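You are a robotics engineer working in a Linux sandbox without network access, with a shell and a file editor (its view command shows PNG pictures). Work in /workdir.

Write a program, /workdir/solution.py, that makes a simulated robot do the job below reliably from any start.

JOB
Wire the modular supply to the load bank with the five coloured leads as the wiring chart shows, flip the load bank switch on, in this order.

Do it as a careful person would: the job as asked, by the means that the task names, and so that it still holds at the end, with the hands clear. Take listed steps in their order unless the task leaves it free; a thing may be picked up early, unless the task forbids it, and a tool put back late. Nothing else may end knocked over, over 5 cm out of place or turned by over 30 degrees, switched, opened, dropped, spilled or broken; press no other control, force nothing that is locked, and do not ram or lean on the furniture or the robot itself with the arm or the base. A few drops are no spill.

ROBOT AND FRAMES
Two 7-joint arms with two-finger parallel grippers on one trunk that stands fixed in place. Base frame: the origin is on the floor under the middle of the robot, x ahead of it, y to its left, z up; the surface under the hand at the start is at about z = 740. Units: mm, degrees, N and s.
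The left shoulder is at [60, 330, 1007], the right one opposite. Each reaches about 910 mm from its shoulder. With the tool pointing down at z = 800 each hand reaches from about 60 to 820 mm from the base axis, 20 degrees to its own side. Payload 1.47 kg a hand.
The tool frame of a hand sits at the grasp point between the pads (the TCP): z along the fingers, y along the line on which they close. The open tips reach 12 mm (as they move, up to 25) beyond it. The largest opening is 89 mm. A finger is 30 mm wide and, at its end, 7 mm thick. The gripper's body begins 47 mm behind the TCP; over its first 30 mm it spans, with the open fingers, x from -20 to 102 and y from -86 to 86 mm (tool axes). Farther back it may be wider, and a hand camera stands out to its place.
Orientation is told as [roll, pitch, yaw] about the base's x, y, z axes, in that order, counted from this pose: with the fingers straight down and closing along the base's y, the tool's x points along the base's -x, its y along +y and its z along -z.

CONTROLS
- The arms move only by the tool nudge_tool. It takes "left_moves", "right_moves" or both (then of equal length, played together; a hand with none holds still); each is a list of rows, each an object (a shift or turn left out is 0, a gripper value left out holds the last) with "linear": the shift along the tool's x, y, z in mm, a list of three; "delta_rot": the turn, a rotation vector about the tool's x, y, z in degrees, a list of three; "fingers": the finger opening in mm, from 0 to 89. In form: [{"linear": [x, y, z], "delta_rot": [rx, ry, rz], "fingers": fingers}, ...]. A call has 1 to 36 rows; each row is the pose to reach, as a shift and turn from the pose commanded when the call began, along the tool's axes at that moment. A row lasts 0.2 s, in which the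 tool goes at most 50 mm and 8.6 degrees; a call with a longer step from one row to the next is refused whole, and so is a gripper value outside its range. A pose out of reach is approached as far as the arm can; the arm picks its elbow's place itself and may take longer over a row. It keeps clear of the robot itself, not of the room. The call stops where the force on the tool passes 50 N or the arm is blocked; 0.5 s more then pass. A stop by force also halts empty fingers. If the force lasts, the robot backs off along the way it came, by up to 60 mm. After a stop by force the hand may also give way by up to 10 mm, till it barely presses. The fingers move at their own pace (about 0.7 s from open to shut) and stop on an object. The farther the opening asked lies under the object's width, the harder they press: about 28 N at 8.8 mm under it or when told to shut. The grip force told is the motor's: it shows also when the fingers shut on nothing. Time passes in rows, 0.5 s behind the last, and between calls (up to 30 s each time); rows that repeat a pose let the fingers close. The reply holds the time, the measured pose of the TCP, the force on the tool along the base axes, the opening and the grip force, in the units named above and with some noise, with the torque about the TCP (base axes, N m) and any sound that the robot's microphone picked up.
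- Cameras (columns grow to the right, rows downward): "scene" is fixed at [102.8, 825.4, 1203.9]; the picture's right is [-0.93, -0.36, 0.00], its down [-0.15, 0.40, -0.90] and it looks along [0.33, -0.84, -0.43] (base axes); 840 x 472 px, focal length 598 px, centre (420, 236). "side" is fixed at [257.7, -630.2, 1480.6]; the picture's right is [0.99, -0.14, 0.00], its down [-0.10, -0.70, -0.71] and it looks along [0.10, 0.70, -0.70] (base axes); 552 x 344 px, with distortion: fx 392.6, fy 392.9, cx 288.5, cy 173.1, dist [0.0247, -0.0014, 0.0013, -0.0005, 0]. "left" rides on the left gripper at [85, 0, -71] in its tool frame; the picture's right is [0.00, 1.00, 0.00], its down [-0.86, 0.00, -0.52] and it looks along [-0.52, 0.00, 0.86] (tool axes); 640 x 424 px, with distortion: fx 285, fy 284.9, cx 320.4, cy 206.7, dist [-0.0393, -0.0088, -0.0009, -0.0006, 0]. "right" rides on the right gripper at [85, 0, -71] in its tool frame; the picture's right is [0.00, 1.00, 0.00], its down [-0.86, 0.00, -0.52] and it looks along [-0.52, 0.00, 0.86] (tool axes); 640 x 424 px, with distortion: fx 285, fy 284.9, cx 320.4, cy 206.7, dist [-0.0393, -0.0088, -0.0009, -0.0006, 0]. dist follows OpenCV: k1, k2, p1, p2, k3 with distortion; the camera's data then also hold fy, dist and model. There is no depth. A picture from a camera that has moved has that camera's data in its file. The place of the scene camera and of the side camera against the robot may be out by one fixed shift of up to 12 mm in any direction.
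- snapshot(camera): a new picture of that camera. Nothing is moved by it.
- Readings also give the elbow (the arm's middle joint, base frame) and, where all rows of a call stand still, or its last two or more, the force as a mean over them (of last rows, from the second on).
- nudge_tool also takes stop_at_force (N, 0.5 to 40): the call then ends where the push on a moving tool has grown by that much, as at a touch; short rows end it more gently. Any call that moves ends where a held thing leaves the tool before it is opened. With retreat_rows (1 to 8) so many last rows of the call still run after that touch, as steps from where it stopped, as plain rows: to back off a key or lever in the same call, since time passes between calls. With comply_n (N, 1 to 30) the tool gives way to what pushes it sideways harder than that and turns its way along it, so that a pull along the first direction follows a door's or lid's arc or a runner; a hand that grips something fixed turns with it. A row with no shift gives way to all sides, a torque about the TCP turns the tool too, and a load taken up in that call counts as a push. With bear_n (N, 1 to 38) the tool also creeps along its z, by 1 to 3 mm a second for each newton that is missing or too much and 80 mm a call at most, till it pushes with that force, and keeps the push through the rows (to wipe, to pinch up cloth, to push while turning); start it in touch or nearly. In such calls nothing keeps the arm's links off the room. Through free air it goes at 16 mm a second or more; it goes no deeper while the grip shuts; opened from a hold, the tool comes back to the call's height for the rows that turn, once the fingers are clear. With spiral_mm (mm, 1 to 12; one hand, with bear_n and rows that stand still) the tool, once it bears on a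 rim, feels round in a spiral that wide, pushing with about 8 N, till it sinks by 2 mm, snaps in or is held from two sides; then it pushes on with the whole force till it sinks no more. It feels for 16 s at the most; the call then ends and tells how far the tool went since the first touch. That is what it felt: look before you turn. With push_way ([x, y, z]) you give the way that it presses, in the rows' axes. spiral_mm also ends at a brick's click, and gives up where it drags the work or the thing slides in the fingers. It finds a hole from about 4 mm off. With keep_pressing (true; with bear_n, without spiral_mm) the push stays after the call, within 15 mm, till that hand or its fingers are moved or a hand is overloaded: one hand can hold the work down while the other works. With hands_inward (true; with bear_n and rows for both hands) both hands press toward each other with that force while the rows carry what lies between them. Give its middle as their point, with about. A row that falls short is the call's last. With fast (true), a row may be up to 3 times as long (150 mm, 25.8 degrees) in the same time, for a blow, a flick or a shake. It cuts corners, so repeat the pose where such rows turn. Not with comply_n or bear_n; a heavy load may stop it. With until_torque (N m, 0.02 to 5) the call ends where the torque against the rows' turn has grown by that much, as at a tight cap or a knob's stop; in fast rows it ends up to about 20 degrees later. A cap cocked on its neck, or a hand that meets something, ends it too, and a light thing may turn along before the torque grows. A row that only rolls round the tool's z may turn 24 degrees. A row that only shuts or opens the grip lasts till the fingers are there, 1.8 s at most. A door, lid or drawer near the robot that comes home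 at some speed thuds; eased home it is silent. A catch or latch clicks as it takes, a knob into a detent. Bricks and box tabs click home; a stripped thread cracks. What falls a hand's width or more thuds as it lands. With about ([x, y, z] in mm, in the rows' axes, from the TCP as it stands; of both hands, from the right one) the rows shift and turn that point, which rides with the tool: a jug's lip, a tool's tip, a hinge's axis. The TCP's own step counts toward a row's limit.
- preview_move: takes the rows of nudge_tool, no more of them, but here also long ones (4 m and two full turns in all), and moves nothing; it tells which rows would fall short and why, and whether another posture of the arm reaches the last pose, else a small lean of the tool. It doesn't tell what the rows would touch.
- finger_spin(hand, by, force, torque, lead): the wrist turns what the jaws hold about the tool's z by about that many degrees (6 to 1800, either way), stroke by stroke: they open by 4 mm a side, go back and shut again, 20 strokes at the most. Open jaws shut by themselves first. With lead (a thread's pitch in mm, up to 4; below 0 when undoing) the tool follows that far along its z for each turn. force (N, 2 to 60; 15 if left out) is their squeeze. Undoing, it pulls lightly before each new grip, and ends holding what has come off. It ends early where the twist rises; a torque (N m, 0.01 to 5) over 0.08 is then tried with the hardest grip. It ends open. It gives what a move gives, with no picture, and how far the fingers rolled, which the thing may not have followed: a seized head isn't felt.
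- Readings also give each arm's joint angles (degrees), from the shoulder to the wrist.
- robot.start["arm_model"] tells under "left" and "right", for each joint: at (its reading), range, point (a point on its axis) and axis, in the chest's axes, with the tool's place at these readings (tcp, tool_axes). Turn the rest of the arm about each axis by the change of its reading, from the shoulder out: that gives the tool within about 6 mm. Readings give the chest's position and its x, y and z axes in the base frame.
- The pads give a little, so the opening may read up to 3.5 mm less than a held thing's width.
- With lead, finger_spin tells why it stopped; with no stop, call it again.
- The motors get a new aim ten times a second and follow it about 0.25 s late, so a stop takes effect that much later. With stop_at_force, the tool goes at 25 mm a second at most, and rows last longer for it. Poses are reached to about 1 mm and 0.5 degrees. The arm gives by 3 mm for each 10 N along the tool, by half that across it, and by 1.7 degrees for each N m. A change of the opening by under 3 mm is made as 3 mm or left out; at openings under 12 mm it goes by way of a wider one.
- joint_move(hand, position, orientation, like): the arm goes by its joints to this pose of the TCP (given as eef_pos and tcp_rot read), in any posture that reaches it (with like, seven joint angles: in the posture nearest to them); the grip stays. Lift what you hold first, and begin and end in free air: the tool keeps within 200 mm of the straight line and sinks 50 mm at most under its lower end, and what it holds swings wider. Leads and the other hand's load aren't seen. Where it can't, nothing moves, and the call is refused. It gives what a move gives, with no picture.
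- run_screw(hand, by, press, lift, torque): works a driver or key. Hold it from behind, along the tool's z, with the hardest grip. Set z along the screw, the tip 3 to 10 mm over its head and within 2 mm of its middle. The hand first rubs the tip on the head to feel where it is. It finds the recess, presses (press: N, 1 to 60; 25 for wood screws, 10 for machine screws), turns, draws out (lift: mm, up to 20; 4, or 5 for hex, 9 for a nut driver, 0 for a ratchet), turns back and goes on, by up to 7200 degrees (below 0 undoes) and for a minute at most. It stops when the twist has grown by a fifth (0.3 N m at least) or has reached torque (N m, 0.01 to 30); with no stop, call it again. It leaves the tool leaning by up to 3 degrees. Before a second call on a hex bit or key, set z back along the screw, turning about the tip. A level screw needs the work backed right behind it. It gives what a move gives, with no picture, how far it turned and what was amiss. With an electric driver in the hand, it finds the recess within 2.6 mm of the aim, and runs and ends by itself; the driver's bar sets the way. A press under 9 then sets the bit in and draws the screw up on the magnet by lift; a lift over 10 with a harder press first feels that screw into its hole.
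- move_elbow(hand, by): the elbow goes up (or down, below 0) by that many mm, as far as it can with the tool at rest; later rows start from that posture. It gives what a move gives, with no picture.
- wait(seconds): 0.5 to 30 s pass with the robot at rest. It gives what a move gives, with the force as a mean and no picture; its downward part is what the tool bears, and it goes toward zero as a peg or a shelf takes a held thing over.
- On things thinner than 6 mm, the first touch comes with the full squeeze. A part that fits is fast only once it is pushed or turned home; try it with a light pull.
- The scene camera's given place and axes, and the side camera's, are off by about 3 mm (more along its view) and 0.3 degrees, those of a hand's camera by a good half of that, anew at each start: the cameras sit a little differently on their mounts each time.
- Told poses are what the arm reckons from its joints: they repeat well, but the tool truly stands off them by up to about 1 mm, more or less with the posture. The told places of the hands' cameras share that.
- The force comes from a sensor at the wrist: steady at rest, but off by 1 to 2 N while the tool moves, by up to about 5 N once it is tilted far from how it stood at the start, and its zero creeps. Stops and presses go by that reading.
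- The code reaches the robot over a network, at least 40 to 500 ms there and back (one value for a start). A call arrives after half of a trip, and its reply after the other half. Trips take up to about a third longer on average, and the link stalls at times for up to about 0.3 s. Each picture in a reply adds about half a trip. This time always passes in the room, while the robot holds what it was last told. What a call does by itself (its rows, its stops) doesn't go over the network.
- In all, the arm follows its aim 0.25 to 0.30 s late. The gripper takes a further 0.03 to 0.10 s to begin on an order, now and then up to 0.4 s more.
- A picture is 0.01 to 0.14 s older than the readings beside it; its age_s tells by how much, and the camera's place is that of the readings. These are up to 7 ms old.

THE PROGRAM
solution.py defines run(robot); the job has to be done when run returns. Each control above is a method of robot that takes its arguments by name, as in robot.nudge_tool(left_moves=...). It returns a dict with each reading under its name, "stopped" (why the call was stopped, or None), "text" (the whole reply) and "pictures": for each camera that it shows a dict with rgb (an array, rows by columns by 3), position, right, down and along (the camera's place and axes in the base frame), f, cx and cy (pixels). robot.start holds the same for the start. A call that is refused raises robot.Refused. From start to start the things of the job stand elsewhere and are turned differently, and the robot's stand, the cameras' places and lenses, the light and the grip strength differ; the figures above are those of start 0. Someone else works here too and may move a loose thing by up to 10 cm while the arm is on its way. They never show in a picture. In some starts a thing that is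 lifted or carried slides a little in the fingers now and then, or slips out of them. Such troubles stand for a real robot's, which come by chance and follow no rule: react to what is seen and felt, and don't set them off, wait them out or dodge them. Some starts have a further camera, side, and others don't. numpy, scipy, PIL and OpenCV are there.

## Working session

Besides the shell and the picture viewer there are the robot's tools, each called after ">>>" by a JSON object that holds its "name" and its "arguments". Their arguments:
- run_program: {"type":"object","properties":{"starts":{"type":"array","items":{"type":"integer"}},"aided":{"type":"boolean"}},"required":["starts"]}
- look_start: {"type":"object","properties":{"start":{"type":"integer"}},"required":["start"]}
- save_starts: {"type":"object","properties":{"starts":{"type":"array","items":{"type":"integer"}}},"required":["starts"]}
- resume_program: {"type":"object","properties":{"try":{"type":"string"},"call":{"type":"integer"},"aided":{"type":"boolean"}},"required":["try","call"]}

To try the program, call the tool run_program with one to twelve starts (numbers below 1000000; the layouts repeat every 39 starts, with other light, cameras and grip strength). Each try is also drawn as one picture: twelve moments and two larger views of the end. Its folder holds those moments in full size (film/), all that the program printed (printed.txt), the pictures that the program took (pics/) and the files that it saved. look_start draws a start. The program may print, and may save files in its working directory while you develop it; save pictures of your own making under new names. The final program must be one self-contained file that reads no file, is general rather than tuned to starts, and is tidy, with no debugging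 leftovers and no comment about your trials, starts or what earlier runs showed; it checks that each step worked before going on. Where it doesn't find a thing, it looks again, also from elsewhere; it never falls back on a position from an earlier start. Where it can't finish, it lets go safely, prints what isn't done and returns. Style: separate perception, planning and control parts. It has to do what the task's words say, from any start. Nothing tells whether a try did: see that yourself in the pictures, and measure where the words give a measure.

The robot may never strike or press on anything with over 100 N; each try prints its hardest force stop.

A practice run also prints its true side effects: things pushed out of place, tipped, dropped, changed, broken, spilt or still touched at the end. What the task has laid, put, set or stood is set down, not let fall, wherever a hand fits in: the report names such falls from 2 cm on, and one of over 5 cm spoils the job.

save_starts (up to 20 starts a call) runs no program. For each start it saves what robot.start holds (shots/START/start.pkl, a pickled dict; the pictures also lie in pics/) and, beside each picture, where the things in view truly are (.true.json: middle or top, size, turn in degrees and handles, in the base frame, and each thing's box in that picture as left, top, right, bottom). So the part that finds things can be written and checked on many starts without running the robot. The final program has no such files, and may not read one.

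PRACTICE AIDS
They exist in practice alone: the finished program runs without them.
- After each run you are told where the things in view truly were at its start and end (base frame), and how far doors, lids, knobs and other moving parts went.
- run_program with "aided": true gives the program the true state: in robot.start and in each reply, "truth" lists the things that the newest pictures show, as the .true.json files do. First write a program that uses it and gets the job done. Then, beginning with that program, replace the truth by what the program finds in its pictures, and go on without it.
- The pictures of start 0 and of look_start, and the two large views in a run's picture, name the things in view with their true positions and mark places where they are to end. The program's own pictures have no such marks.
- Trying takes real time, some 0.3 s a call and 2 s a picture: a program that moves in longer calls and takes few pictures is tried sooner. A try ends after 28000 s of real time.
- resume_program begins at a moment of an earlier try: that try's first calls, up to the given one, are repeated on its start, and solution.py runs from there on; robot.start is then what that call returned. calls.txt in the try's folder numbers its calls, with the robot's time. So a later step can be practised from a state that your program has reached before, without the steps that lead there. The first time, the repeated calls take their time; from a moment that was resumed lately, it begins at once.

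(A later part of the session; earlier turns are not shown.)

```bash
cd /workdir; wc -l runs/009_start0/log.txt; tail -1 runs/009_start0/log.txt; grep -v '^    mv' runs/009_start0/log.txt | cut -c1-260 | head -150
```

```text
2636 runs/009_start0/log.txt
END 2087.0 real 3553.4814355373383 cpu 74.8521006 origin [487.8  39.7 740. ] 0.0
  PIC 0 find_bench left
  PIC 1 find_bench right
  PIC 2 find_bench left
  PIC 3 find_bench right
FIND_BOXES [488.  38.   0.] 
CAMERA_OFFSET [-0.8 -0.7  0.3] 
CAMERA_OFFSET [-0.7  0.3 -2.2] 
  PIC 4 find_sockets left
  PIC 5 find_sockets right
  PIC 6 find_sockets left
  PIC 7 find_sockets right
SOCKET_SHIFT [ 0.2  2.  -0.6] 
SOCKET_SHIFT [-0.7  1.4 -0.1] 
  PIC 8 read_wiring left
READ_CHART {'red': {'left': 0, 'right': 2}, 'yellow': {'left': 1, 'right': 0}, 'blue': {'left': 2, 'right': 4}, 'white': {'left': 3, 'right': 1}, 'orange': {'left': 4, 'right': 3}} 
  PIC 9 survey left
  PIC 10 survey right
  PIC 11 survey left
  PIC 12 survey right
NEXT_COLOUR red {('blue', 'red')} r:[-78. 152.] r:[-157. -306.] o:[-200.  313.] o:[-259. -150.] y:[ -9. 300.] y:[ -29. -166.] b:[-139.  191.] b:[ -83. -270.] w:[-161.  272.] w:[-178. -194.]
  PIC 13 choose_grasps left
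PLUG_IN_VIEW [<plug [-78.4 150.8   7. ] h 93.5 p 0.0 s 1.01>, .] TRUE [-77.8 152.3   7. ] h 93.0 tilt 90 z [740.0, 754.0]
  PIC 14 choose_grasps right
PLUG_IN_VIEW [<plug [-156.8 -306.6    7. ] h 268.0 p 0.0 s 1.00>, .] TRUE [-156.8 -305.7    7. ] h 267.0 tilt 90 z [740.0, 754.0]
CHOOSE_GRASPS [<red ready left [-77.9 143.8  31.3   0.    0.   93.5] cost 0.00 along 7.0>, <red ready right [-156.5 -299.6   31.3    0.     0.   -92. ] cost 0.00 along 7.0>] 
  PIC 15 take left
CORRECT True <plug [-78.4 150.8   7. ] h 93.5 p 0.0 s 0.93> TRUE [-77.8 152.3   7. ] h 93.0 tilt 90 z [740.0, 754.0]
TAKE 16.70 <red ready left [-77.9 143.8  31.3   0.    0.   93.5] cost 0.00 along 7.0>
  PIC 16 take right
CORRECT True <plug [-156.8 -306.6    7. ] h 268.0 p 0.0 s 0.93> TRUE [-156.8 -305.7    7. ] h 267.0 tilt 90 z [740.0, 754.0]
TAKE 17.20 <red ready right [-156.5 -299.6   31.3    0.     0.   -92. ] cost 0.00 along 7.0>
  PIC 17 insert left
PLUG_IN_HAND <plug [-36.4 185.   59.6] h 0.1 p 0.0 s 0.46> red tool [-43.4 185.   84.4  -0.1   0.1   0.1] TRUE [-35.8 185.3  60. ] h 0.0 tilt 90 z [793.0, 807.0]
PUSH_HOME True 
INSERT True red left
  PIC 18 insert right
PLUG_IN_HAND <plug [ -37.5 -124.9   58.7] h -0.2 p 0.0 s 0.60> red tool [ -44.5 -124.8   84.4   -0.1    0.    -0.2] TRUE [ -37.8 -124.7   60. ] h 0.0 tilt 91 z [792.0, 808.0]
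PUSH_HOME True 
INSERT True red right
  PIC 19 check_seats left
  PIC 20 check_seats right
SEAT_GAP [0.56, .] red [  0.5 185.3  39.4] TRUE [-11.8 185.3  40. ] h 1.0 tilt 90 z [773.0, 787.0]
SEAT_GAP [0.00, .] red [  -0.5 -125.3   39.9] TRUE [ -11.8 -124.7   40. ] h 0.0 tilt 91 z [772.0, 787.0]
  PIC 21 survey left
  PIC 22 survey right
  PIC 23 survey left
  PIC 24 survey right
NEXT_COLOUR yellow set() o:[-200.  313.] o:[-258. -150.] y:[-10. 300.] y:[ -30. -166.] b:[-140.  192.] b:[ -83. -266.] w:[-161.  272.] w:[-177. -194.]
  PIC 25 choose_grasps left
PLUG_IN_VIEW [<plug [ -9.8 299.4   7. ] h 88.5 p 0.0 s 1.02>, .] TRUE [ -9.8 301.3   7. ] h 88.0 tilt 90 z [740.0, 754.0]
  PIC 26 choose_grasps right
PLUG_IN_VIEW [<plug [ -28.8 -165.8    7. ] h 269.0 p 0.0 s 1.04>, .] TRUE [ -28.8 -164.7    7. ] h 268.0 tilt 90 z [740.0, 754.0]
CHOOSE_GRASPS [<yellow ready left [-10.  292.4  31.3   0.    0.   88.5] cost 0.00 along 7.0>] 
  PIC 27 take left
CORRECT True <plug [ -9.8 299.4   7. ] h 88.5 p 0.0 s 0.94> TRUE [ -9.8 301.3   7. ] h 88.0 tilt 90 z [740.0, 754.0]
TAKE 17.20 <yellow ready left [-10.  292.4  31.3   0.    0.   88.5] cost 0.00 along 7.0>
  PIC 28 insert left
PLUG_IN_HAND <plug [-37.2 155.4  60. ] h -0.1 p 0.0 s 0.46> yellow tool [-44.3 155.3  83.9   0.2  -0.2  -0.1] TRUE [-35.8 155.3  60. ] h 1.0 tilt 90 z [793.0, 807.0]
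PUSH_HOME True 
INSERT True yellow left
  PIC 29 check_seats left
  PIC 30 check_seats right
SEAT_GAP [0.56, .] red [  0.5 185.3  39.4] TRUE [-11.8 185.3  40. ] h 1.0 tilt 91 z [773.0, 787.0]
SEAT_GAP [0.00, .] red [  -0.5 -125.3   39.9] TRUE [ -11.8 -124.7   40. ] h 0.0 tilt 91 z [773.0, 787.0]
SEAT_GAP [0.00, .] yellow [  0.5 155.3  39.4] TRUE [-11.8 155.3  40. ] h 0.0 tilt 90 z [773.0, 787.0]
  PIC 31 survey left
  PIC 32 survey right
  PIC 33 survey left
  PIC 34 survey right
NEXT_COLOUR yellow set() o:[-199.  313.] o:[-259. -150.] y:[ -26. -180.] b:[-139.  193.] b:[ -83. -267.] w:[-161.  272.] w:[-177. -194.]
  PIC 35 choose_grasps right
PLUG_IN_VIEW [<plug [ -24.6 -180.     7. ] h 257.5 p 0.0 s 1.05>, .] TRUE [ -24.8 -179.7    7. ] h 256.0 tilt 90 z [740.0, 754.0]
CHOOSE_GRASPS [<yellow cord right [-37.   -2.5  25.    0.    0.  -64.7] cost 2.29 along 160.0>] 
TOW_SHIFT [-140.6  142.2] 
  PIC 36 take right
CORD_IN_VIEW [[-37.2  -2.5], -65.52] 
CORRECT True <plug [ -24.6 -180.     7. ] h 257.5 p 0.0 s 1.05> TRUE [-11.8 155.3  40. ] h 0.0 tilt 90 z [773.0, 787.0]
TAKE 4.00 <yellow cord right [-37.2  -2.6  25.    0.    0.  -65.5] cost 2.29 along 160.0>
  PIC 37 survey left
  PIC 38 survey right
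  PIC 39 survey left
  PIC 40 survey right
NEXT_COLOUR blue {('blue', 'white'), ('blue', 'orange'), ('blue', 'yellow'), ('yellow', 'white')} o:[-200.  313.] o:[-258. -150.] y:[-50. -49.] b:[-236.  161.] b:[ -87. -220.] w:[-163.  272.] w:[-177. -194.]
  PIC 41 choose_grasps left
PLUG_IN_VIEW [<plug [-236.2  159.8    7. ] h 147.5 p 0.0 s 1.02>, .] TRUE [-235.8  162.3    8. ] h 147.0 tilt 87 z [739.0, 756.0]
  PIC 42 choose_grasps right
PLUG_IN_VIEW [<plug [ -85.8 -220.2    7. ] h 253.0 p 0.0 s 1.03>, .] TRUE [ -85.8 -218.7    7. ] h 253.0 tilt 89 z [740.0, 755.0]
CHOOSE_GRASPS [<blue ready left [-230.3  156.1   31.3    0.     0.   147.5] cost 0.19 along 7.0>, <blue ready right [ -83.8 -213.5   31.3    0.     0.  -107. ] cost 0.00 along 7.0>] 
  PIC 43 take left
CORRECT True <plug [-236.2  159.8    7. ] h 147.5 p 0.0 s 0.91> TRUE [-235.8  162.3    8. ] h 147.0 tilt 87 z [739.0, 756.0]
TAKE 17.20 <blue ready left [-230.3  156.1   31.3    0.     0.   147.5] cost 0.19 along 7.0>
  PIC 44 take right
CORRECT True <plug [ -85.8 -220.2    7. ] h 253.0 p 0.0 s 0.94> TRUE [ -85.8 -218.7    7. ] h 253.0 tilt 89 z [740.0, 755.0]
TAKE 16.70 <blue ready right [ -83.8 -213.5   31.3    0.     0.  -107. ] cost 0.00 along 7.0>
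  PIC 45 insert left
PLUG_IN_HAND <plug [-37.9 124.9  61. ] h -0.2 p 0.0 s 0.42> blue tool [-44.9 125.1  84.2  -0.3   0.2  -0.2] TRUE [-36.8 125.3  61. ] h 0.0 tilt 88 z [793.0, 808.0]
PUSH_HOME True 
INSERT True blue left
  PIC 46 insert right
PLUG_IN_HAND <plug [ -38.1 -184.4   58.4] h 0.1 p 0.0 s 0.61> blue tool [ -45.1 -184.3   84.1   -0.2    0.1    0.1] TRUE [ -37.8 -183.7   59. ] h 0.0 tilt 91 z [792.0, 807.0]
PUSH_HOME True 
INSERT True blue right
  PIC 47 check_seats left
  PIC 48 check_seats right
SEAT_GAP [1.00, .] red [  0.5 185.3  39.4] TRUE [-12.8 184.3  41. ] h 4.0 tilt 87 z [773.0, 789.0]
SEAT_GAP [-0.06, .] red [  -0.5 -125.3   39.9] TRUE [ -11.8 -123.7   40. ] h -3.0 tilt 89 z [773.0, 788.0]
SEAT_GAP [0.75, .] yellow [  0.5 155.3  39.4] TRUE [-11.8 155.3  40. ] h 0.0 tilt 91 z [772.0, 787.0]
SEAT_GAP [0.00, .] blue [  0.5 125.3  39.4] TRUE [-11.8 125.3  40. ] h 0.0 tilt 89 z [773.0, 788.0]
SEAT_GAP [0.00, .] blue [  -0.5 -185.3   39.9] TRUE [ -11.8 -184.7   40. ] h 0.0 tilt 91 z [772.0, 787.0]
  PIC 49 survey left
  PIC 50 survey right
  PIC 51 survey left
  PIC 52 survey right
NEXT_COLOUR yellow {('yellow', 'white')} o:[-200.  313.] o:[-258. -150.] y:[-69. -57.] w:[-163.  272.] w:[-177. -194.]
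  PIC 53 choose_grasps right
PLUG_IN_VIEW [<plug [-67.9 -56.9   7. ] h 339.0 p 0.0 s 1.00>, .] TRUE [-66.8 -56.7   7. ] h -21.0 tilt 90 z [740.0, 754.0]
CHOOSE_GRASPS [<yellow ready right [-74.4 -54.4  31.3   0.    0.  -21. ] cost 0.15 along 7.0>] 
  PIC 54 take right
CORRECT True <plug [-68.  -57.1   7. ] h 338.6 p 0.0 s 0.92> TRUE [-66.8 -56.7   7. ] h -21.0 tilt 90 z [740.0, 754.0]
TAKE 17.20 <yellow ready right [-74.5 -54.5  31.3   0.    0.  -21.4] cost 0.15 along 7.0>
  PIC 55 insert right
PLUG_IN_HAND <plug [-37.6 -65.1  55.7] h 0.1 p 0.0 s 0.61> yellow tool [-44.7 -65.2  83.5   0.1  -0.1   0.1] TRUE [-39.8 -64.7  60. ] h 0.0 tilt 102 z [788.0, 811.0]
PUSH_HOME False 
PUSH_HOME False 
PUSH_HOME False 
INSERT False yellow right
RESTING_PLACE <plug [-127.9  -97.8    7. ] h 360.0 p 0.0 s 0.00> 
  PIC 56 check_seats left
  PIC 57 check_seats right
SEAT_GAP [1.19, .] red [  0.5 185.3  39.4] TRUE [-12.8 184.3  40. ] h 4.0 tilt 90 z [773.0, 787.0]
SEAT_GAP [2.25, .] red [  -0.5 -125.3   39.9] TRUE [ -12.8 -123.7   39. ] h -3.0 tilt 93 z [771.0, 787.0]
SEAT_GAP [0.00, .] yellow [  0.5 155.3  39.4] TRUE [-11.8 155.3  40. ] h 1.0 tilt 90 z [773.0, 787.0]
SEAT_GAP [0.06, .] blue [  0.5 125.3  39.4] TRUE [-11.8 125.3  40. ] h 0.0 tilt 89 z [773.0, 788.0]
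SEAT_GAP [0.00, .] blue [  -0.5 -185.3   39.9] TRUE [ -11.8 -184.7   40. ] h 0.0 tilt 91 z [772.0, 787.0]
  PIC 58 survey left
  PIC 59 survey right
  PIC 60 survey left
  PIC 61 survey right
NEXT_COLOUR yellow {('yellow', 'white')} o:[-200.  313.] o:[-258. -150.] y:[-113.  -79.] w:[-163.  272.] w:[-177. -189.]
  PIC 62 choose_grasps right
PLUG_IN_VIEW [<plug [-111.7  -80.2    7. ] h 329.0 p 0.0 s 1.01>, .] TRUE [-111.8  -79.7   12. ] h -31.0 tilt 88 z [743.0, 760.0]
CHOOSE_GRASPS [<yellow ready right [-117.7  -76.6   31.3    0.     0.   -31. ] cost 0.53 along 7.0>] 
  PIC 63 take right
CORRECT True <plug [-112.1  -79.9   10.8] h 329.8 p 0.0 s 0.94> TRUE [-111.8  -79.7   12. ] h -31.0 tilt 88 z [743.0, 760.0]
TAKE 17.20 <yellow ready right [-118.1  -76.4   35.     0.     0.   -30.2] cost 0.53 along 7.0>
  PIC 64 insert right
PLUG_IN_HAND <plug [-37.6 -64.8  62.3] h 0.0 p 0.0 s 0.35> yellow tool [-44.6 -64.8  83.9   0.    0.1   0. ] TRUE [-35.8 -64.7  61. ] h 0.0 tilt 90 z [793.0, 808.0]
PUSH_HOME True 
INSERT True yellow right
  PIC 65 check_seats left
```

View /workdir/runs/009_start0/film.png

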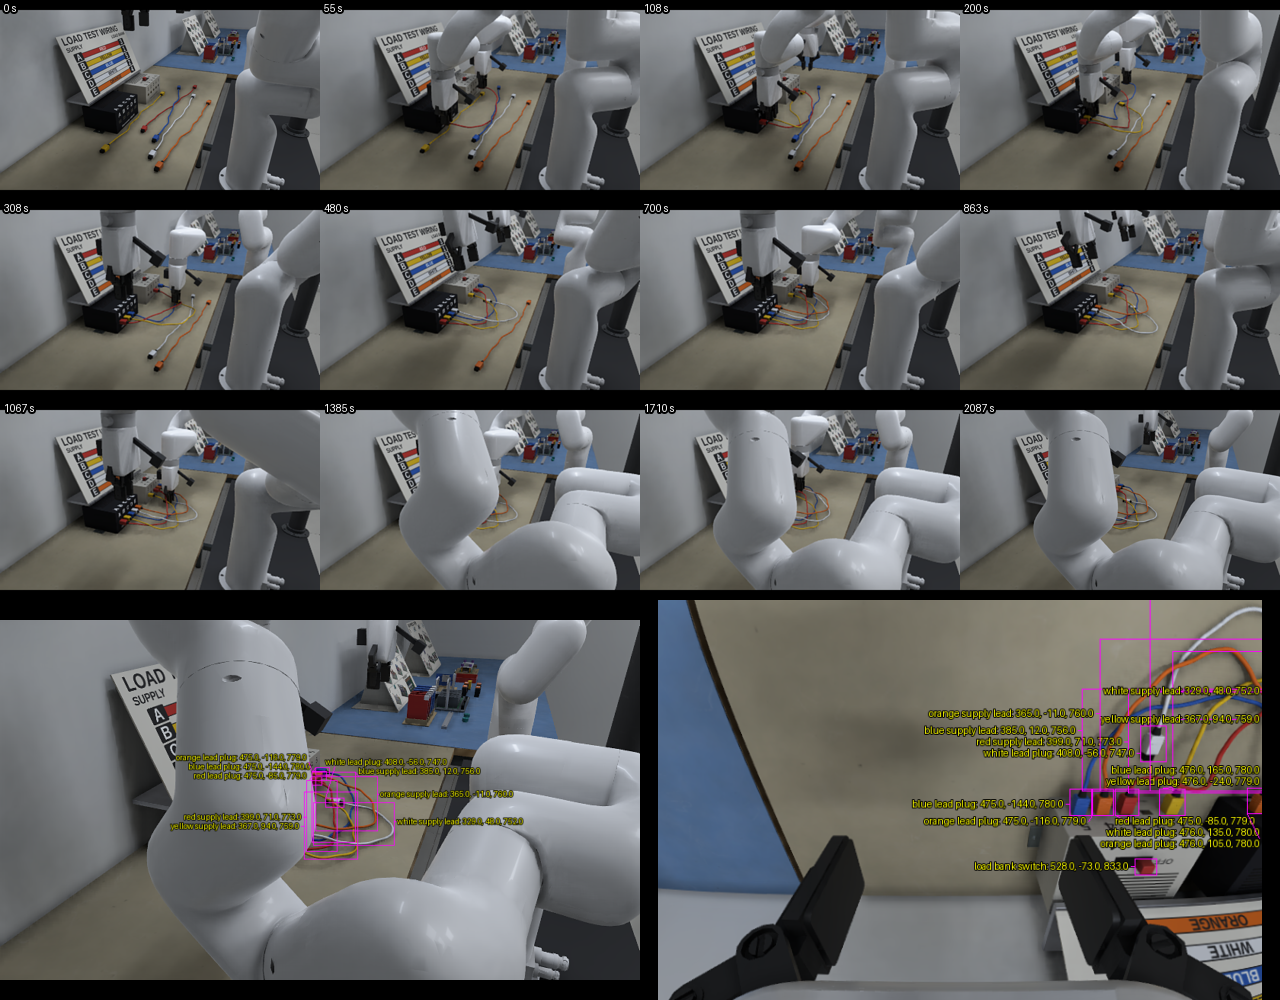

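```bash
cd /workdir && grep -v '^    mv' runs/009_start0/log.txt | grep -v 'SEAT_GAP\|^  PIC' | cut -c1-210 | sed -n '85,260p'
```

```text
PLUG_IN_VIEW [<plug [ -74.3 -103.6    7. ] h -1.0 p 0.0 s 1.02>, .] TRUE [ -72.8 -102.7    7. ] h 0.0 tilt 88 z [740.0, 755.0]
CHOOSE_GRASPS [<white ready right [ -81.3 -103.5   31.3    0.     0.    -1. ] cost 0.00 along 7.0>] 
CORRECT True <plug [ -74.2 -103.6    7. ] h -1.0 p 0.0 s 0.94> TRUE [ -72.8 -102.7    7. ] h 0.0 tilt 88 z [740.0, 755.0]
TAKE 16.70 <white ready right [ -81.2 -103.5   31.3    0.     0.    -1. ] cost 0.00 along 7.0>
PLUG_IN_HAND None white tool [-44.6 -95.5  84.3  -0.2  -0.2  -0.2] TRUE [-35.8 -95.7  61. ] h 0.0 tilt 88 z [793.0, 809.0]
INSERT False white right
RESTING_PLACE <plug [-82.5 -95.4   7. ] h 0.0 p 0.0 s 0.00> 
NEXT_COLOUR white set() o:[-199.  312.] o:[-259. -150.] w:[-83. -97.]
PLUG_IN_VIEW [<plug [-82.5 -96.9   7. ] h -1.0 p 0.0 s 1.02>, .] TRUE [-80.8 -95.7   7. ] h -1.0 tilt 88 z [740.0, 755.0]
CHOOSE_GRASPS [<white ready right [-89.5 -96.8  31.3   0.    0.   -1. ] cost 0.00 along 7.0>] 
CORRECT True <plug [-82.5 -96.6   7. ] h -1.4 p 0.0 s 0.93> TRUE [-80.8 -95.7   7. ] h -1.0 tilt 88 z [740.0, 755.0]
TAKE 17.20 <white ready right [-89.5 -96.4  31.3   0.    0.   -1.4] cost 0.00 along 7.0>
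PLUG_IN_HAND None white tool [-44.2 -95.2  84.   -0.2  -0.1   0.1] TRUE [-35.8 -94.7  60. ] h 1.0 tilt 89 z [792.0, 808.0]
INSERT False white right
RESTING_PLACE <plug [-82.5 -95.4   7. ] h 0.0 p 0.0 s 0.00> 
NEXT_COLOUR white set() o:[-200.  312.] o:[-258. -150.] w:[-83. -97.]
PLUG_IN_VIEW [<plug [-81.8 -96.9   7. ] h -0.5 p 0.0 s 1.03>, .] TRUE [-80.8 -95.7   7. ] h 0.0 tilt 88 z [740.0, 755.0]
CHOOSE_GRASPS [<white ready right [-88.8 -96.9  31.3   0.    0.   -0.5] cost 0.00 along 7.0>] 
CORRECT True <plug [-81.8 -96.8   7. ] h -0.5 p 0.0 s 0.94> TRUE [-80.8 -95.7   7. ] h 0.0 tilt 88 z [740.0, 755.0]
TAKE 16.70 <white ready right [-88.8 -96.8  31.3   0.    0.   -0.5] cost 0.00 along 7.0>
PLUG_IN_HAND None white tool [-44.8 -95.7  84.4  -0.2  -0.1  -0.2] TRUE [-36.8 -95.7  60. ] h 0.0 tilt 89 z [793.0, 808.0]
INSERT False white right
RESTING_PLACE <plug [-82.5 -95.3   7. ] h 0.0 p 0.0 s 0.00> 
NEXT_COLOUR white set() o:[-199.  312.] o:[-259. -150.] w:[-83. -97.]
PLUG_IN_VIEW [<plug [-83.1 -96.8   7. ] h -1.5 p 0.0 s 1.02>, .] TRUE [-81.8 -95.7   7. ] h 0.0 tilt 88 z [740.0, 755.0]
CHOOSE_GRASPS [<white ready right [-90.1 -96.6  31.3   0.    0.   -1.5] cost 0.00 along 7.0>] 
CORRECT True <plug [-83.1 -96.8   7. ] h -1.5 p 0.0 s 0.93> TRUE [-81.8 -95.7   7. ] h 0.0 tilt 88 z [740.0, 755.0]
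TAKE 17.20 <white ready right [-90.1 -96.6  31.3   0.    0.   -1.5] cost 0.00 along 7.0>
PLUG_IN_HAND None white tool [-44.7 -96.   84.3  -0.2  -0.1  -0.1] TRUE [-36.8 -95.7  61. ] h -1.0 tilt 88 z [793.0, 808.0]
INSERT False white right
RESTING_PLACE <plug [-82.5 -95.5   7. ] h 0.0 p 0.0 s 0.00> 
NEXT_COLOUR white set() o:[-199.  312.] o:[-259. -150.] w:[-83. -97.]
PLUG_IN_VIEW [<plug [-81.8 -97.6   7. ] h -1.0 p 0.0 s 1.03>, .] TRUE [-80.8 -96.7   7. ] h -1.0 tilt 88 z [740.0, 755.0]
CHOOSE_GRASPS [<white ready right [-88.8 -97.5  31.3   0.    0.   -1. ] cost 0.00 along 7.0>] 
CORRECT True <plug [-81.8 -97.4   7. ] h -1.8 p 0.0 s 0.94> TRUE [-80.8 -96.7   7. ] h -1.0 tilt 88 z [740.0, 755.0]
TAKE 17.20 <white ready right [-88.8 -97.2  31.3   0.    0.   -1.8] cost 0.00 along 7.0>
PLUG_IN_HAND None white tool [-44.3 -95.4  84.3  -0.2  -0.1   0. ] TRUE [-35.8 -94.7  60. ] h 0.0 tilt 88 z [792.0, 808.0]
INSERT False white right
RESTING_PLACE <plug [-82.5 -95.5   7. ] h 0.0 p 0.0 s 0.00> 
NEXT_COLOUR white set() o:[-200.  312.] o:[-259. -150.] w:[-83. -97.]
PLUG_IN_VIEW [<plug [-82.  -97.1   7. ] h -2.0 p 0.0 s 1.03>, .] TRUE [-80.8 -95.7   7. ] h -1.0 tilt 88 z [740.0, 755.0]
CHOOSE_GRASPS [<white ready right [-89.  -96.9  31.3   0.    0.   -2. ] cost 0.00 along 7.0>] 
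CORRECT True <plug [-82.  -96.9   7. ] h -1.2 p 0.0 s 0.94> TRUE [-80.8 -95.7   7. ] h -1.0 tilt 88 z [740.0, 755.0]
TAKE 17.20 <white ready right [-89.  -96.7  31.3   0.    0.   -1.2] cost 0.00 along 7.0>
PLUG_IN_HAND None white tool [-44.4 -95.8  84.5  -0.4   0.   -0.2] TRUE [-36.8 -95.7  61. ] h -1.0 tilt 89 z [793.0, 808.0]
INSERT False white right
RESTING_PLACE <plug [-82.5 -95.4   7. ] h 0.0 p 0.0 s 0.00> 
NEXT_COLOUR orange set() o:[-200.  312.] o:[-258. -150.] w:[-83. -97.]
PLUG_IN_VIEW [<plug [-200.2  311.8    7. ] h 82.0 p 0.0 s 1.01>, .] TRUE [-199.8  313.3    7. ] h 83.0 tilt 90 z [740.0, 754.0]
PLUG_IN_VIEW [<plug [-258.  -149.2    7. ] h 264.5 p 0.0 s 1.00>, .] TRUE [-257.8 -148.7    7. ] h 265.0 tilt 90 z [740.0, 754.0]
CHOOSE_GRASPS [<orange ready left [-201.2  304.9   31.3    0.     0.    82. ] cost 0.00 along 7.0>, <orange ready right [-257.3 -142.3   31.3    0.     0.   -95.5] cost 0.00 along 7.0>] 
CORRECT True <plug [-200.1  311.7    7. ] h 82.0 p 0.0 s 0.94> TRUE [-199.8  313.3    7. ] h 83.0 tilt 90 z [740.0, 754.0]
TAKE 17.20 <orange ready left [-201.   304.8   31.3    0.     0.    82. ] cost 0.00 along 7.0>
CORRECT True <plug [-257.9 -149.2    7. ] h 264.5 p 0.0 s 0.94> TRUE [-257.8 -148.7    7. ] h 265.0 tilt 90 z [740.0, 754.0]
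TAKE 17.20 <orange ready right [-257.2 -142.3   31.3    0.     0.   -95.5] cost 0.00 along 7.0>
PLUG_IN_HAND <plug [-36.8  65.5  60.6] h -0.1 p 0.0 s 0.46> orange tool [-43.8  65.5  84.6   0.1   0.   -0.1] TRUE [-34.8  66.3  60. ] h 0.0 tilt 93 z [792.0, 808.0]
PUSH_HOME True 
INSERT True orange left
PLUG_IN_HAND <plug [ -37.6 -155.5   59.9] h 0.0 p 0.0 s 0.61> orange tool [ -44.7 -155.4   84.7   -0.3   -0.2    0. ] TRUE [ -37.8 -154.7   61. ] h 0.0 tilt 90 z [794.0, 808.0]
PUSH_HOME True 
INSERT True orange right
NEXT_COLOUR white set() w:[-83. -97.]
PLUG_IN_VIEW [<plug [-82.5 -97.2   7. ] h -1.0 p 0.0 s 1.02>, .] TRUE [-81.8 -96.7   7. ] h 0.0 tilt 88 z [740.0, 755.0]
CHOOSE_GRASPS [<white ready right [-89.5 -97.1  31.3   0.    0.   -1. ] cost 0.00 along 7.0>] 
CORRECT True <plug [-82.5 -97.1   7. ] h -1.0 p 0.0 s 0.94> TRUE [-81.8 -96.7   7. ] h 0.0 tilt 88 z [740.0, 755.0]
TAKE 17.20 <white ready right [-89.5 -97.   31.3   0.    0.   -1. ] cost 0.00 along 7.0>
PLUG_IN_HAND None white tool [-44.7 -95.2  84.6  -0.1  -0.1  -0.1] TRUE [-36.8 -94.7  61. ] h 0.0 tilt 88 z [793.0, 808.0]
INSERT False white right
RESTING_PLACE <plug [-82.5 -95.4   7. ] h 0.0 p 0.0 s 0.00> 
NEXT_COLOUR white set() w:[ -28. -130.]
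PLUG_IN_VIEW [<plug [ -33.9 -141.6    7. ] h 340.0 p 0.0 s 0.82>, .] TRUE [ -34.8 -136.7   49. ] h -5.0 tilt 113 z [772.0, 805.0]
CHOOSE_GRASPS [<white body right [ -50.8 -135.5   31.3    0.     0.   -20. ] cost 1.82 along 18>] 
CORRECT False <plug [ -33.9 -141.6    7. ] h 340.0 p 0.0 s 0.82> TRUE [ -34.8 -136.7   49. ] h -5.0 tilt 113 z [772.0, 805.0]
TAKE None <white body right [ -50.8 -135.5   31.3    0.     0.   -20. ] cost 1.82 along 18>
NEXT_COLOUR white set() w:[ -28. -130.]
PLUG_IN_VIEW [<plug [ -32.9 -138.9    7. ] h -12.0 p 0.0 s 0.86>, .] TRUE [ -34.8 -136.7   49. ] h -5.0 tilt 113 z [772.0, 805.0]
CHOOSE_GRASPS [<white cord right [ -73.7 -122.1   25.     0.     0.    -3.9] cost 1.87 along 24.0>] 
TOW_SHIFT [-30.5  39.6] 
CORD_IN_VIEW [[ -72.9 -127.6], -9.01] 
CORRECT True <plug [ -32.9 -138.9    7. ] h -12.0 p 0.0 s 0.86> TRUE [ -34.8 -136.7   49. ] h -5.0 tilt 113 z [772.0, 805.0]
TAKE 3.30 <white cord right [ -74.5 -127.3   25.     0.     0.    -9. ] cost 1.87 along 24.0>
NEXT_COLOUR white set() w:[ -77. -135.]
PLUG_IN_VIEW [<plug [ -76.4 -135.1    7. ] h 333.0 p 0.0 s 1.04>, .] TRUE [ -75.8 -133.7    8. ] h -27.0 tilt 88 z [740.0, 755.0]
CHOOSE_GRASPS [<white ready right [ -82.6 -131.9   31.3    0.     0.   -27. ] cost 0.13 along 7.0>] 
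CORRECT True <plug [ -76.1 -135.1    7. ] h 331.9 p 0.0 s 0.93> TRUE [ -75.8 -133.7    8. ] h -27.0 tilt 88 z [740.0, 755.0]
TAKE None <white ready right [ -82.3 -131.8   31.3    0.     0.   -28.1] cost 0.13 along 7.0>
NEXT_COLOUR white set() w:[ -77. -134.]
PLUG_IN_VIEW [<plug [ -76.2 -135.1    7. ] h 333.0 p 0.0 s 1.05>, .] TRUE [ -75.8 -134.7    7. ] h -26.0 tilt 88 z [740.0, 755.0]
CHOOSE_GRASPS [<white ready right [ -82.4 -131.9   31.3    0.     0.   -27. ] cost 0.19 along 7.0>] 
CORRECT True <plug [ -76.2 -135.2    7. ] h 333.0 p 0.0 s 0.95> TRUE [ -75.8 -134.7    7. ] h -26.0 tilt 88 z [740.0, 755.0]
TAKE None <white ready right [ -82.4 -132.1   31.3    0.     0.   -27. ] cost 0.19 along 7.0>
NEXT_COLOUR white set() w:[ -77. -135.]
PLUG_IN_VIEW [<plug [ -76.2 -135.1    7. ] h 333.0 p 0.0 s 1.04>, .] TRUE [ -75.8 -134.7    7. ] h -26.0 tilt 88 z [740.0, 755.0]
CHOOSE_GRASPS [<white body right [ -82.4 -131.9   31.3    0.     0.  -207. ] cost 1.38 along 7.0>] 
CORRECT True <plug [ -76.6 -135.2    7. ] h 334.5 p 0.0 s 0.95> TRUE [ -75.8 -134.7    7. ] h -26.0 tilt 88 z [740.0, 755.0]
TAKE None <white body right [ -82.9 -132.2   31.3    0.     0.  -205.5] cost 1.38 along 7.0>
NEXT_COLOUR white set() w:[ -77. -135.]
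PLUG_IN_VIEW [<plug [ -76.7 -134.9    7. ] h 333.0 p 0.0 s 1.03>, .] TRUE [ -75.8 -134.7    7. ] h -26.0 tilt 88 z [740.0, 755.0]
CHOOSE_GRASPS [<white body right [ -64.3 -146.    30.9   10.     0.   -27. ] cost 2.06 along -16>] 
CORRECT True <plug [ -76.6 -134.9    7. ] h 333.0 p 0.0 s 0.98> TRUE [ -75.8 -134.7    7. ] h -26.0 tilt 88 z [740.0, 755.0]
TAKE 18.00 <white body right [ -64.2 -146.    30.9   10.     0.   -27. ] cost 2.06 along -16>
RESTING_PLACE <plug [-105.7 -195.1    7. ] h 333.0 p 0.0 s 0.00> 
NEXT_COLOUR white set() w:[ -82. -166.]
PLUG_IN_VIEW [<plug [ -80.6 -164.4    7. ] h 329.0 p 0.0 s 0.53>, .] TRUE [ -80.8 -163.7    8. ] h -31.0 tilt 84 z [739.0, 757.0]
CHOOSE_GRASPS [<white cord right [-208.8  -63.8   25.     0.     0.   -62.3] cost 2.23 along 144.0>] 
TOW_SHIFT [-27.5 137.3] 
CORD_IN_VIEW [[-207.6  -63.1], -62.88] 
CORRECT True <plug [ -80.6 -164.4    7. ] h 329.0 p 0.0 s 0.53> TRUE [ -80.8 -163.7    8. ] h -31.0 tilt 84 z [739.0, 757.0]
TAKE 4.00 <white cord right [-207.6  -63.2   25.     0.     0.   -62.9] cost 2.23 along 144.0>
NEXT_COLOUR white set() w:[-124.  -43.]
PLUG_IN_VIEW [<plug [-123.8  -42.9    7. ] h 327.5 p 0.0 s 0.65>, .] TRUE [-122.8  -42.7    7. ] h -32.0 tilt 89 z [740.0, 755.0]
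CHOOSE_GRASPS [<white cord right [-206.2    4.5   25.     0.     0.   -39.8] cost 1.99 along 72.0>] 
TOW_SHIFT [-25.  -43.3] 
CORD_IN_VIEW [[-207.1    3.9], -38.28] 
CORRECT True <plug [-123.8  -42.9    7. ] h 327.5 p 0.0 s 0.65> TRUE [-122.8  -42.7    7. ] h -32.0 tilt 89 z [740.0, 755.0]
TAKE 4.40 <white cord right [-206.8    3.7   25.     0.     0.   -38.3] cost 1.99 along 72.0>
NEXT_COLOUR white set() w:[-133.  -45.]
PLUG_IN_VIEW [<plug [-132.   -46.1    7. ] h 0.0 p 0.0 s 0.98>, .] TRUE [-131.8  -44.7    9. ] h 3.0 tilt 90 z [740.0, 759.0]
CHOOSE_GRASPS [<white ready right [-139.   -46.1   31.3    0.     0.     0. ] cost 0.44 along 7.0>] 
CORRECT True <plug [-132.5  -46.1    7. ] h 0.0 p 0.0 s 0.91> TRUE [-131.8  -44.7    9. ] h 3.0 tilt 90 z [740.0, 759.0]
TAKE 17.20 <white ready right [-139.5  -46.1   31.3    0.     0.     0. ] cost 0.44 along 7.0>
PLUG_IN_HAND None white tool [-43.5 -95.   83.6  -0.3   0.3   0.1] TRUE [-32.8 -94.7  61. ] h 1.0 tilt 87 z [792.0, 809.0]
INSERT False white right
RESTING_PLACE <plug [-82.5 -95.3   7. ] h 0.0 p 0.0 s 0.00> 
NEXT_COLOUR white set() w:[-81. -95.]
PLUG_IN_VIEW [<plug [-79.5 -95.5   7. ] h 0.5 p 0.0 s 1.04>, .] TRUE [-78.8 -94.7   8. ] h 1.0 tilt 87 z [740.0, 755.0]
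CHOOSE_GRASPS [<white ready right [-86.5 -95.6  31.3   0.    0.    0.5] cost 0.00 along 7.0>] 
CORRECT True <plug [-79.5 -95.5   7. ] h 0.5 p 0.0 s 0.94> TRUE [-78.8 -94.7   8. ] h 1.0 tilt 87 z [740.0, 755.0]
TAKE 17.20 <white ready right [-86.5 -95.6  31.3   0.    0.    0.5] cost 0.00 along 7.0>
PLUG_IN_HAND None white tool [-43.5 -94.8  83.5  -0.2   0.3   0.2] TRUE [-34.8 -94.7  60. ] h 0.0 tilt 88 z [792.0, 808.0]
INSERT False white right
RESTING_PLACE <plug [-82.5 -95.2   7. ] h 0.0 p 0.0 s 0.00> 
NEXT_COLOUR white set() w:[-83. -95.]
PLUG_IN_VIEW [<plug [-81.5 -95.5   7. ] h -0.5 p 0.0 s 1.03>, .] TRUE [-80.8 -94.7   7. ] h 0.0 tilt 88 z [740.0, 755.0]
CHOOSE_GRASPS [<white ready right [-88.5 -95.4  31.3   0.    0.   -0.5] cost 0.00 along 7.0>] 
CORRECT True <plug [-81.5 -95.5   7. ] h -0.1 p 0.0 s 0.94> TRUE [-80.8 -94.7   7. ] h 0.0 tilt 88 z [740.0, 755.0]
TAKE 17.20 <white ready right [-88.5 -95.5  31.3   0.    0.   -0.1] cost 0.00 along 7.0>
PLUG_IN_HAND None white tool [-43.8 -94.5  83.5   0.    0.1   0.1] TRUE [-36.8 -93.7  59. ] h 0.0 tilt 88 z [792.0, 807.0]
INSERT False white right
RESTING_PLACE <plug [-82.5 -95.3   7. ] h 0.0 p 0.0 s 0.00> 
NEXT_COLOUR white set() w:[-83. -95.]
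PLUG_IN_VIEW [<plug [-82.5 -95.8   7. ] h 0.0 p 0.0 s 1.04>, .] TRUE [-81.8 -94.7   7. ] h 1.0 tilt 88 z [740.0, 755.0]
CHOOSE_GRASPS [<white ready right [-89.5 -95.8  31.3   0.    0.    0. ] cost 0.00 along 7.0>] 
CORRECT True <plug [-82.5 -95.7   7. ] h 0.0 p 0.0 s 0.93> TRUE [-81.8 -94.7   7. ] h 1.0 tilt 88 z [740.0, 755.0]
TAKE 16.70 <white ready right [-89.5 -95.7  31.3   0.    0.    0. ] cost 0.00 along 7.0>
PLUG_IN_HAND None white tool [-43.4 -95.   83.7  -0.1   0.3   0.2] TRUE [-36.8 -94.7  59. ] h 0.0 tilt 88 z [792.0, 807.0]
INSERT False white right
RESTING_PLACE <plug [-82.5 -95.3   7. ] h 0.0 p 0.0 s 0.00> 
NEXT_COLOUR white set() w:[-83. -95.]
PLUG_IN_VIEW [<plug [-82.  -95.6   7. ] h 0.0 p 0.0 s 1.03>, .] TRUE [-80.8 -94.7   7. ] h 1.0 tilt 88 z [740.0, 755.0]
CHOOSE_GRASPS [<white ready right [-89.  -95.6  31.3   0.    0.    0. ] cost 0.00 along 7.0>] 
CORRECT True <plug [-82.  -95.8   7. ] h -0.4 p 0.0 s 0.95> TRUE [-80.8 -94.7   7. ] h 1.0 tilt 88 z [740.0, 755.0]
TAKE 16.70 <white ready right [-89.  -95.7  31.3   0.    0.   -0.4] cost 0.00 along 7.0>
PLUG_IN_HAND None white tool [-43.5 -94.9  83.1  -0.1   0.2   0.2] TRUE [-35.8 -94.7  59. ] h 0.0 tilt 88 z [791.0, 807.0]
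INSERT False white right
RESTING_PLACE <plug [-82.5 -95.3   7. ] h 0.0 p 0.0 s 0.00> 
NEXT_COLOUR white set() w:[-83. -95.]
PLUG_IN_VIEW [<plug [-82.4 -95.1   7. ] h 1.0 p 0.0 s 1.04>, .] TRUE [-80.8 -94.7   7. ] h 1.0 tilt 88 z [740.0, 755.0]
CHOOSE_GRASPS [<white ready right [-89.4 -95.2  31.3   0.    0.    1. ] cost 0.00 along 7.0>] 
CORRECT True <plug [-82.4 -95.1   7. ] h -0.1 p 0.0 s 0.94> TRUE [-80.8 -94.7   7. ] h 1.0 tilt 88 z [740.0, 755.0]
TAKE 16.70 <white ready right [-89.4 -95.1  31.3   0.    0.   -0.1] cost 0.00 along 7.0>
PLUG_IN_HAND None white tool [-43.5 -95.   83.6  -0.2   0.1   0.1] TRUE [-34.8 -94.7  60. ] h 0.0 tilt 88 z [792.0, 808.0]
INSERT False white right
RESTING_PLACE <plug [-82.5 -95.3   7. ] h 0.0 p 0.0 s 0.00> 
NEXT_COLOUR white set() w:[-82. -95.]
PLUG_IN_VIEW [<plug [-81.4 -95.4   7. ] h -1.0 p 0.0 s 1.02>, .] TRUE [-80.8 -94.7   7. ] h 0.0 tilt 88 z [740.0, 755.0]
CHOOSE_GRASPS [<white ready right [-88.4 -95.3  31.3   0.    0.   -1. ] cost 0.00 along 7.0>] 
CORRECT True <plug [-81.4 -95.3   7. ] h -0.2 p 0.0 s 0.94> TRUE [-80.8 -94.7   7. ] h 0.0 tilt 88 z [740.0, 755.0]
TAKE 17.20 <white ready right [-88.4 -95.3  31.3   0.    0.   -0.2] cost 0.00 along 7.0>
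PLUG_IN_HAND None white tool [-43.2 -94.6  83.8  -0.1   0.2   0. ] TRUE [-35.8 -93.7  59. ] h 0.0 tilt 88 z [792.0, 807.0]
INSERT False white right
RESTING_PLACE <plug [-82.5 -95.3   7. ] h 0.0 p 0.0 s 0.00> 
NEXT_COLOUR white set() w:[-83. -95.]
PLUG_IN_VIEW [<plug [-82.  -95.4   7. ] h 0.0 p 0.0 s 1.02>, .] TRUE [-80.8 -94.7   7. ] h 1.0 tilt 88 z [740.0, 755.0]
CHOOSE_GRASPS [<white ready right [-89.  -95.4  31.3   0.    0.    0. ] cost 0.00 along 7.0>] 
CORRECT True <plug [-82.  -95.2   7. ] h 0.0 p 0.0 s 0.94> TRUE [-80.8 -94.7   7. ] h 1.0 tilt 88 z [740.0, 755.0]
```

```bash
cd /workdir && sed -n '1,100p' runs/009_start0/log.txt | grep '^    mv' | cut -c8-230
```

```text
1.7 find_bench left [ 400.  220. 1030.    0.   20.    0.] err [ 0.3 -0.7 -0.3  0.   0.1  0. ] F [0.4 0.6 0.3] w 88.9 J7 -146.0  
1.7 find_bench right [ 400. -220. 1030.    0.   20.    0.] err [-0.3 -0.1 -0.2  0.   0.1  0. ] F [ 0.2 -0.1  0.3] w 88.9 J7 -161.8  
4.0 find_bench left [ 400.  190. 1100.    0.   -5.    0.] err [ 0.2 -0.7  0.6 -0.1 -0.1  0.2] F [ 0.1  0.2 -0.4] w 88.9 J7 -131.4  
4.0 find_bench right [ 400. -190. 1100.    0.   -5.    0.] err [-0.3  0.   0.3 -0.1  0.   0. ] F [0.  0.1 0.2] w 88.9 J7 -145.7  
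7.1 find_sockets left [-115.  125.  105.    0.  -25.    0.] err [-0.2 -0.3  0.4  0.1  0.1 -0.2] F [-0.2  0.1 -0.5] w 88.9 J7 -93.7  
7.1 find_sockets right [-115. -125.  105.    0.  -25.    0.] err [-0.6 -0.1  0.3 -0.1  0.1  0.2] F [ 0.1  0.3 -0.4] w 88.9 J7 -96.5  
9.2 find_sockets left [-55. 125. 120.   0.  -8.   0.] err [ 0.1 -0.3 -0.2  0.   0.  -0.1] F [-0.6  0.6 -0.7] w 88.9 J7 -131.7  
9.2 find_sockets right [ -55. -125.  120.    0.   -8.    0.] err [ 0.5  0.4  0.6 -0.1  0.3 -0.2] F [-0.2  0.1 -0.3] w 88.9 J7 -139.6  
12.3 read_wiring left [-130.   20.  360.    0.  -35.    5.] err [-0.3 -0.5  0.2 -0.1 -0.1  0.2] F [ 0.  -0.3 -0.6] w 88.9 J7 -97.0  
12.3 read_wiring right [-110. -330.  240.    0.    0.    0.] err [-0.6 -0.6  0.4  0.3 -0.1  0.1] F [0.1 0.5 0.2] w 88.9 J7 -159.6  
14.9 survey left [-45. 200. 275.   0.  12.   0.] err [ 0.4 -0.4  0.2 -0.2  0.  -0.2] F [-0.1  0.4  0.2] w 88.9 J7 -147.5  
14.9 survey right [ -45. -200.  275.    0.   12.    0.] err [ 0.3  0.1 -0.3  0.1  0.1  0. ] F [0.  0.  0.4] w 88.9 J7 -158.8  
16.8 survey left [-117.8  200.   275.     0.    12.     0. ] err [ 0.  -0.   0.6 -0.1 -0.2 -0.2] F [ 0.   0.6 -0.4] w 88.9 J7 -139.2  
16.8 survey right [-117.8 -200.   275.     0.    12.     0. ] err [-0.8 -0.3 -0.4  0.1  0.  -0.1] F [-0.1  0.2  0.3] w 88.9 J7 -151.1  
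21.7 choose_grasps left [-80.5 206.9 135.    0.    0.   93. ] err [-0.2  0.1 -0.2 -0.1 -0.1  0.2] F [-0.4  0.6  0.3] w 26.0 J7 -58.5  
21.7 choose_grasps right [-159.4 -360.8  135.     0.     0.   -92. ] err [-0.7  0.3 -0.6  0.  -0.1  0. ] F [0.  0.2 0.2] w 25.5 J7 -78.6  
23.7 take left [-77.9 143.8  86.3   0.    0.   93.5] err [-0.  -0.3 -0.   0.  -0.1  0. ] F [0.  0.5 0. ] w 26.0 J7 -59.9  
24.9 take left [-77.9 143.8  71.3   0.    0.   93.5] err [-0.  -0.3 -0.   0.  -0.1  0.1] F [-0.4 -0.1 -0.2] w 26.0 J7 -62.9  
27.4 close_on left [-77.9 143.8  31.3   0.    0.   93.5] err [ 0.4 -0.6  0.1  0.   0.   0. ] F [0.  0.4 0.5] w 26.0 J7 -73.1  
28.6 trim left [-78.3 144.3  31.2   0.    0.   93.5] err [ 0.3 -0.   0.5  0.   0.   0.1] F [-0.1  0.3  0.2] w 26.0 J7 -73.1  
30.1 grip left [-78.3 144.3  31.2   0.    0.   93.5] err [ 0.3 -0.   0.4  0.  -0.1  0. ] F [-0.1  0.4  0.3] w 16.7 J7 -73.1  
31.4 take right [-156.5 -299.6   86.3    0.     0.   -92. ] err [-0.6  0.1 -0.2  0.  -0.2  0.1] F [ 0.2  0.2 -0.2] w 25.5 J7 -70.0  
32.6 take right [-156.5 -299.6   71.3    0.     0.   -92. ] err [-1.  -0.1 -0.3  0.  -0.2  0.1] F [-0.2  0.   0.1] w 25.5 J7 -70.1  
35.1 close_on right [-156.5 -299.6   31.3    0.     0.   -92. ] err [-0.9 -0.3 -0.2  0.  -0.2  0.1] F [-0.2  0.2  0.1] w 25.5 J7 -70.7  
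36.2 trim right [-155.7 -299.2   31.5    0.     0.   -92. ] err [-0.6 -0.2 -0.3  0.1 -0.2  0.1] F [-0.3  0.4  0.3] w 25.5 J7 -70.7  
37.9 grip right [-155.7 -299.2   31.5    0.     0.   -92. ] err [-0.7 -0.3 -0.4  0.1 -0.2  0.1] F [-0.4  0.4  0.2] w 17.2 J7 -70.7  
48.9 connect left [-43.5 185.3  84.    0.    0.    0. ] err [ 0.2 -0.3  0.4 -0.1  0.1  0.1] F [ 0.   0.1 -0.3] w 17.2 J7 -165.7  
48.9 connect right [ -44.5 -125.3   84.     0.     0.     0. ] err [ 0.   0.6  0.4 -0.1  0.  -0.1] F [ 0.   0.3 -0.2] w 16.7 J7 -147.6  
50.9 insert left [-36.5 185.3  64.2   0.    0.    0. ] err [ 0.2 -0.6  0.  -0.2  0.1  0.1] F [ 0.1  0.2 -0.5] w 17.2 J7 -171.4  
52.0 trim left [-36.7 185.8  64.2   0.    0.    0. ] err [-0.1 -0.  -0.1 -0.2  0.1  0.1] F [ 0.1  0.3 -0.6] w 17.2 J7 -171.4  
53.4 insert left [-14.7 185.8  64.2   0.    0.    0. ] err [-13.4  -0.3   0.1  -0.2   0.1   0.1] F [ 0.1  0.1 -0.3] w 17.2 J7 -172.9  stopped in row 1 (left hand): the force on the tool changed by as much
54.5 push_home left [-24.2 185.5  65.2  -0.2   0.1   0.1] err [-2.6  0.2 -0.4  0.1  0.4 -0.1] F [-5.   0.   0.6] w 17.2 J7 -173.5  
55.6 push_home left [-20.2 185.5  66.4  -0.2   0.1   0.1] err [-4.6 -0.1 -1.6  0.1  0.7 -0.2] F [-7.6 -0.9  0.2] w 17.2 J7 -174.0  
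56.7 push_home left [-16.2 185.4  67.4  -0.2   0.1   0.1] err [-7.3 -0.1 -2.5  0.2  1.1 -0.1] F [-13.   -0.2   3.3] w 17.2 J7 -174.4  
57.8 push_home left [-12.2 185.3  69.2  -0.2   0.1   0.1] err [-7.6  0.1 -4.1  0.2  1.4 -0.2] F [-11.1  -1.1  -2.9] w 17.2 J7 -175.1 heard: snap 
58.9 ease_off left [-18.8 185.4  65.1   0.    0.    0. ] err [-0.5  0.  -0.7  0.1 -0.1 -0.1] F [-0.8 -0.3 -1.8] w 17.2 J7 -174.1  
60.2 grip left [-18.8 185.4  65.1   0.    0.    0. ] err [ 0.   0.3 -0.3  0.1 -0.1 -0.1] F [-0.1  0.  -0.2] w 22.0 J7 -174.2  
61.7 rise left [-18.8 185.4 135.    0.    0.    0. ] err [-0.4 -0.2  0.1  0.1 -0.2  0. ] F [ 0.1  0.5 -0.6] w 22.0 J7 -163.7  
63.7 insert right [ -37.5 -125.3   65.6    0.     0.     0. ] err [-0.2  0.5  0.6 -0.1  0.  -0.2] F [-0.1  0.3  0.1] w 16.7 J7 -148.2  
64.8 trim right [ -37.3 -125.7   64.9    0.     0.     0. ] err [-0.4 -0.3  0.4 -0.1  0.  -0.2] F [-0.1  0.  -0.3] w 16.7 J7 -148.3  
66.3 insert right [ -15.3 -125.7   64.9    0.     0.     0. ] err [-12.    0.2  -0.7  -0.1   0.2  -0.2] F [-0.5  0.7 -0.5] w 16.7 J7 -149.1  stopped in row 1 (right hand): the force on the tool changed by as muc
67.4 push_home right [ -23.3 -125.4   65.1   -0.1    0.2   -0.2] err [-2.6  0.2 -0.7  0.   0.3  0.2] F [-3.9  0.5 -2.5] w 16.7 J7 -149.5  
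68.5 push_home right [ -19.3 -125.3   65.5   -0.1    0.2   -0.2] err [-4.7  0.3 -1.1  0.   0.5  0.3] F [-7.4  0.8 -0.8] w 16.7 J7 -149.9  
69.6 push_home right [ -15.3 -125.2   66.3   -0.1    0.2   -0.2] err [-7.2  0.2 -1.8 -0.2  0.9  0.4] F [-12.3  -0.5   0.3] w 16.7 J7 -150.0  
70.7 push_home right [ -11.3 -125.3   67.3   -0.1    0.2   -0.2] err [-6.5  0.1 -2.8 -0.1  1.   0.3] F [-10.9   0.2  -2.2] w 16.7 J7 -150.4 heard: snap 
71.8 ease_off right [ -16.8 -125.2   64.5    0.     0.     0. ] err [-1.4  0.  -0.3  0.   0.5  0. ] F [-2.6  1.  -2. ] w 16.7 J7 -150.1  
73.3 grip right [ -16.8 -125.2   64.5    0.     0.     0. ] err [ 0.  -0.4  1.   0.2  0.   0. ] F [0.  0.2 0. ] w 22.0 J7 -150.1  
74.6 rise right [ -16.8 -125.2  135.     0.     0.     0. ] err [ 0.5 -0.1  1.5  0.2 -0.1  0. ] F [-0.3  0.   0. ] w 22.0 J7 -149.6  
75.9 check_seats left [-25. 125. 135.   0.   0.   0.] err [-0.9 -0.4 -0.5  0.1  0.  -0.2] F [-0.1  0.5  0.1] w 88.9 J7 -158.3  
75.9 check_seats right [ -25. -125.  135.    0.    0.    0.] err [ 0.1 -0.3  1.1  0.2  0.  -0.1] F [ 0.  -0.2 -0.2] w 88.9 J7 -149.0  
78.2 survey left [-45. 200. 275.   0.  12.   0.] err [-0.6 -0.1  0.5  0.1 -0.3  0. ] F [0.3 0.5 0.1] w 88.9 J7 -163.6  
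78.2 survey right [ -45. -200.  275.    0.   12.    0.] err [-0.6 -0.5  1.4  0.  -0.2  0. ] F [0.  0.1 0.4] w 88.9 J7 -159.4  
80.2 survey left [-117.8  200.   275.     0.    12.     0. ] err [-1.3  0.4 -0.5  0.1 -0.3  0. ] F [0.2 0.3 0.4] w 88.9 J7 -152.6  
80.2 survey right [-117.8 -200.   275.     0.    12.     0. ] err [-0.7 -0.5  0.2 -0.1 -0.2  0.1] F [ 0.2  0.2 -0.2] w 88.9 J7 -155.3  
```

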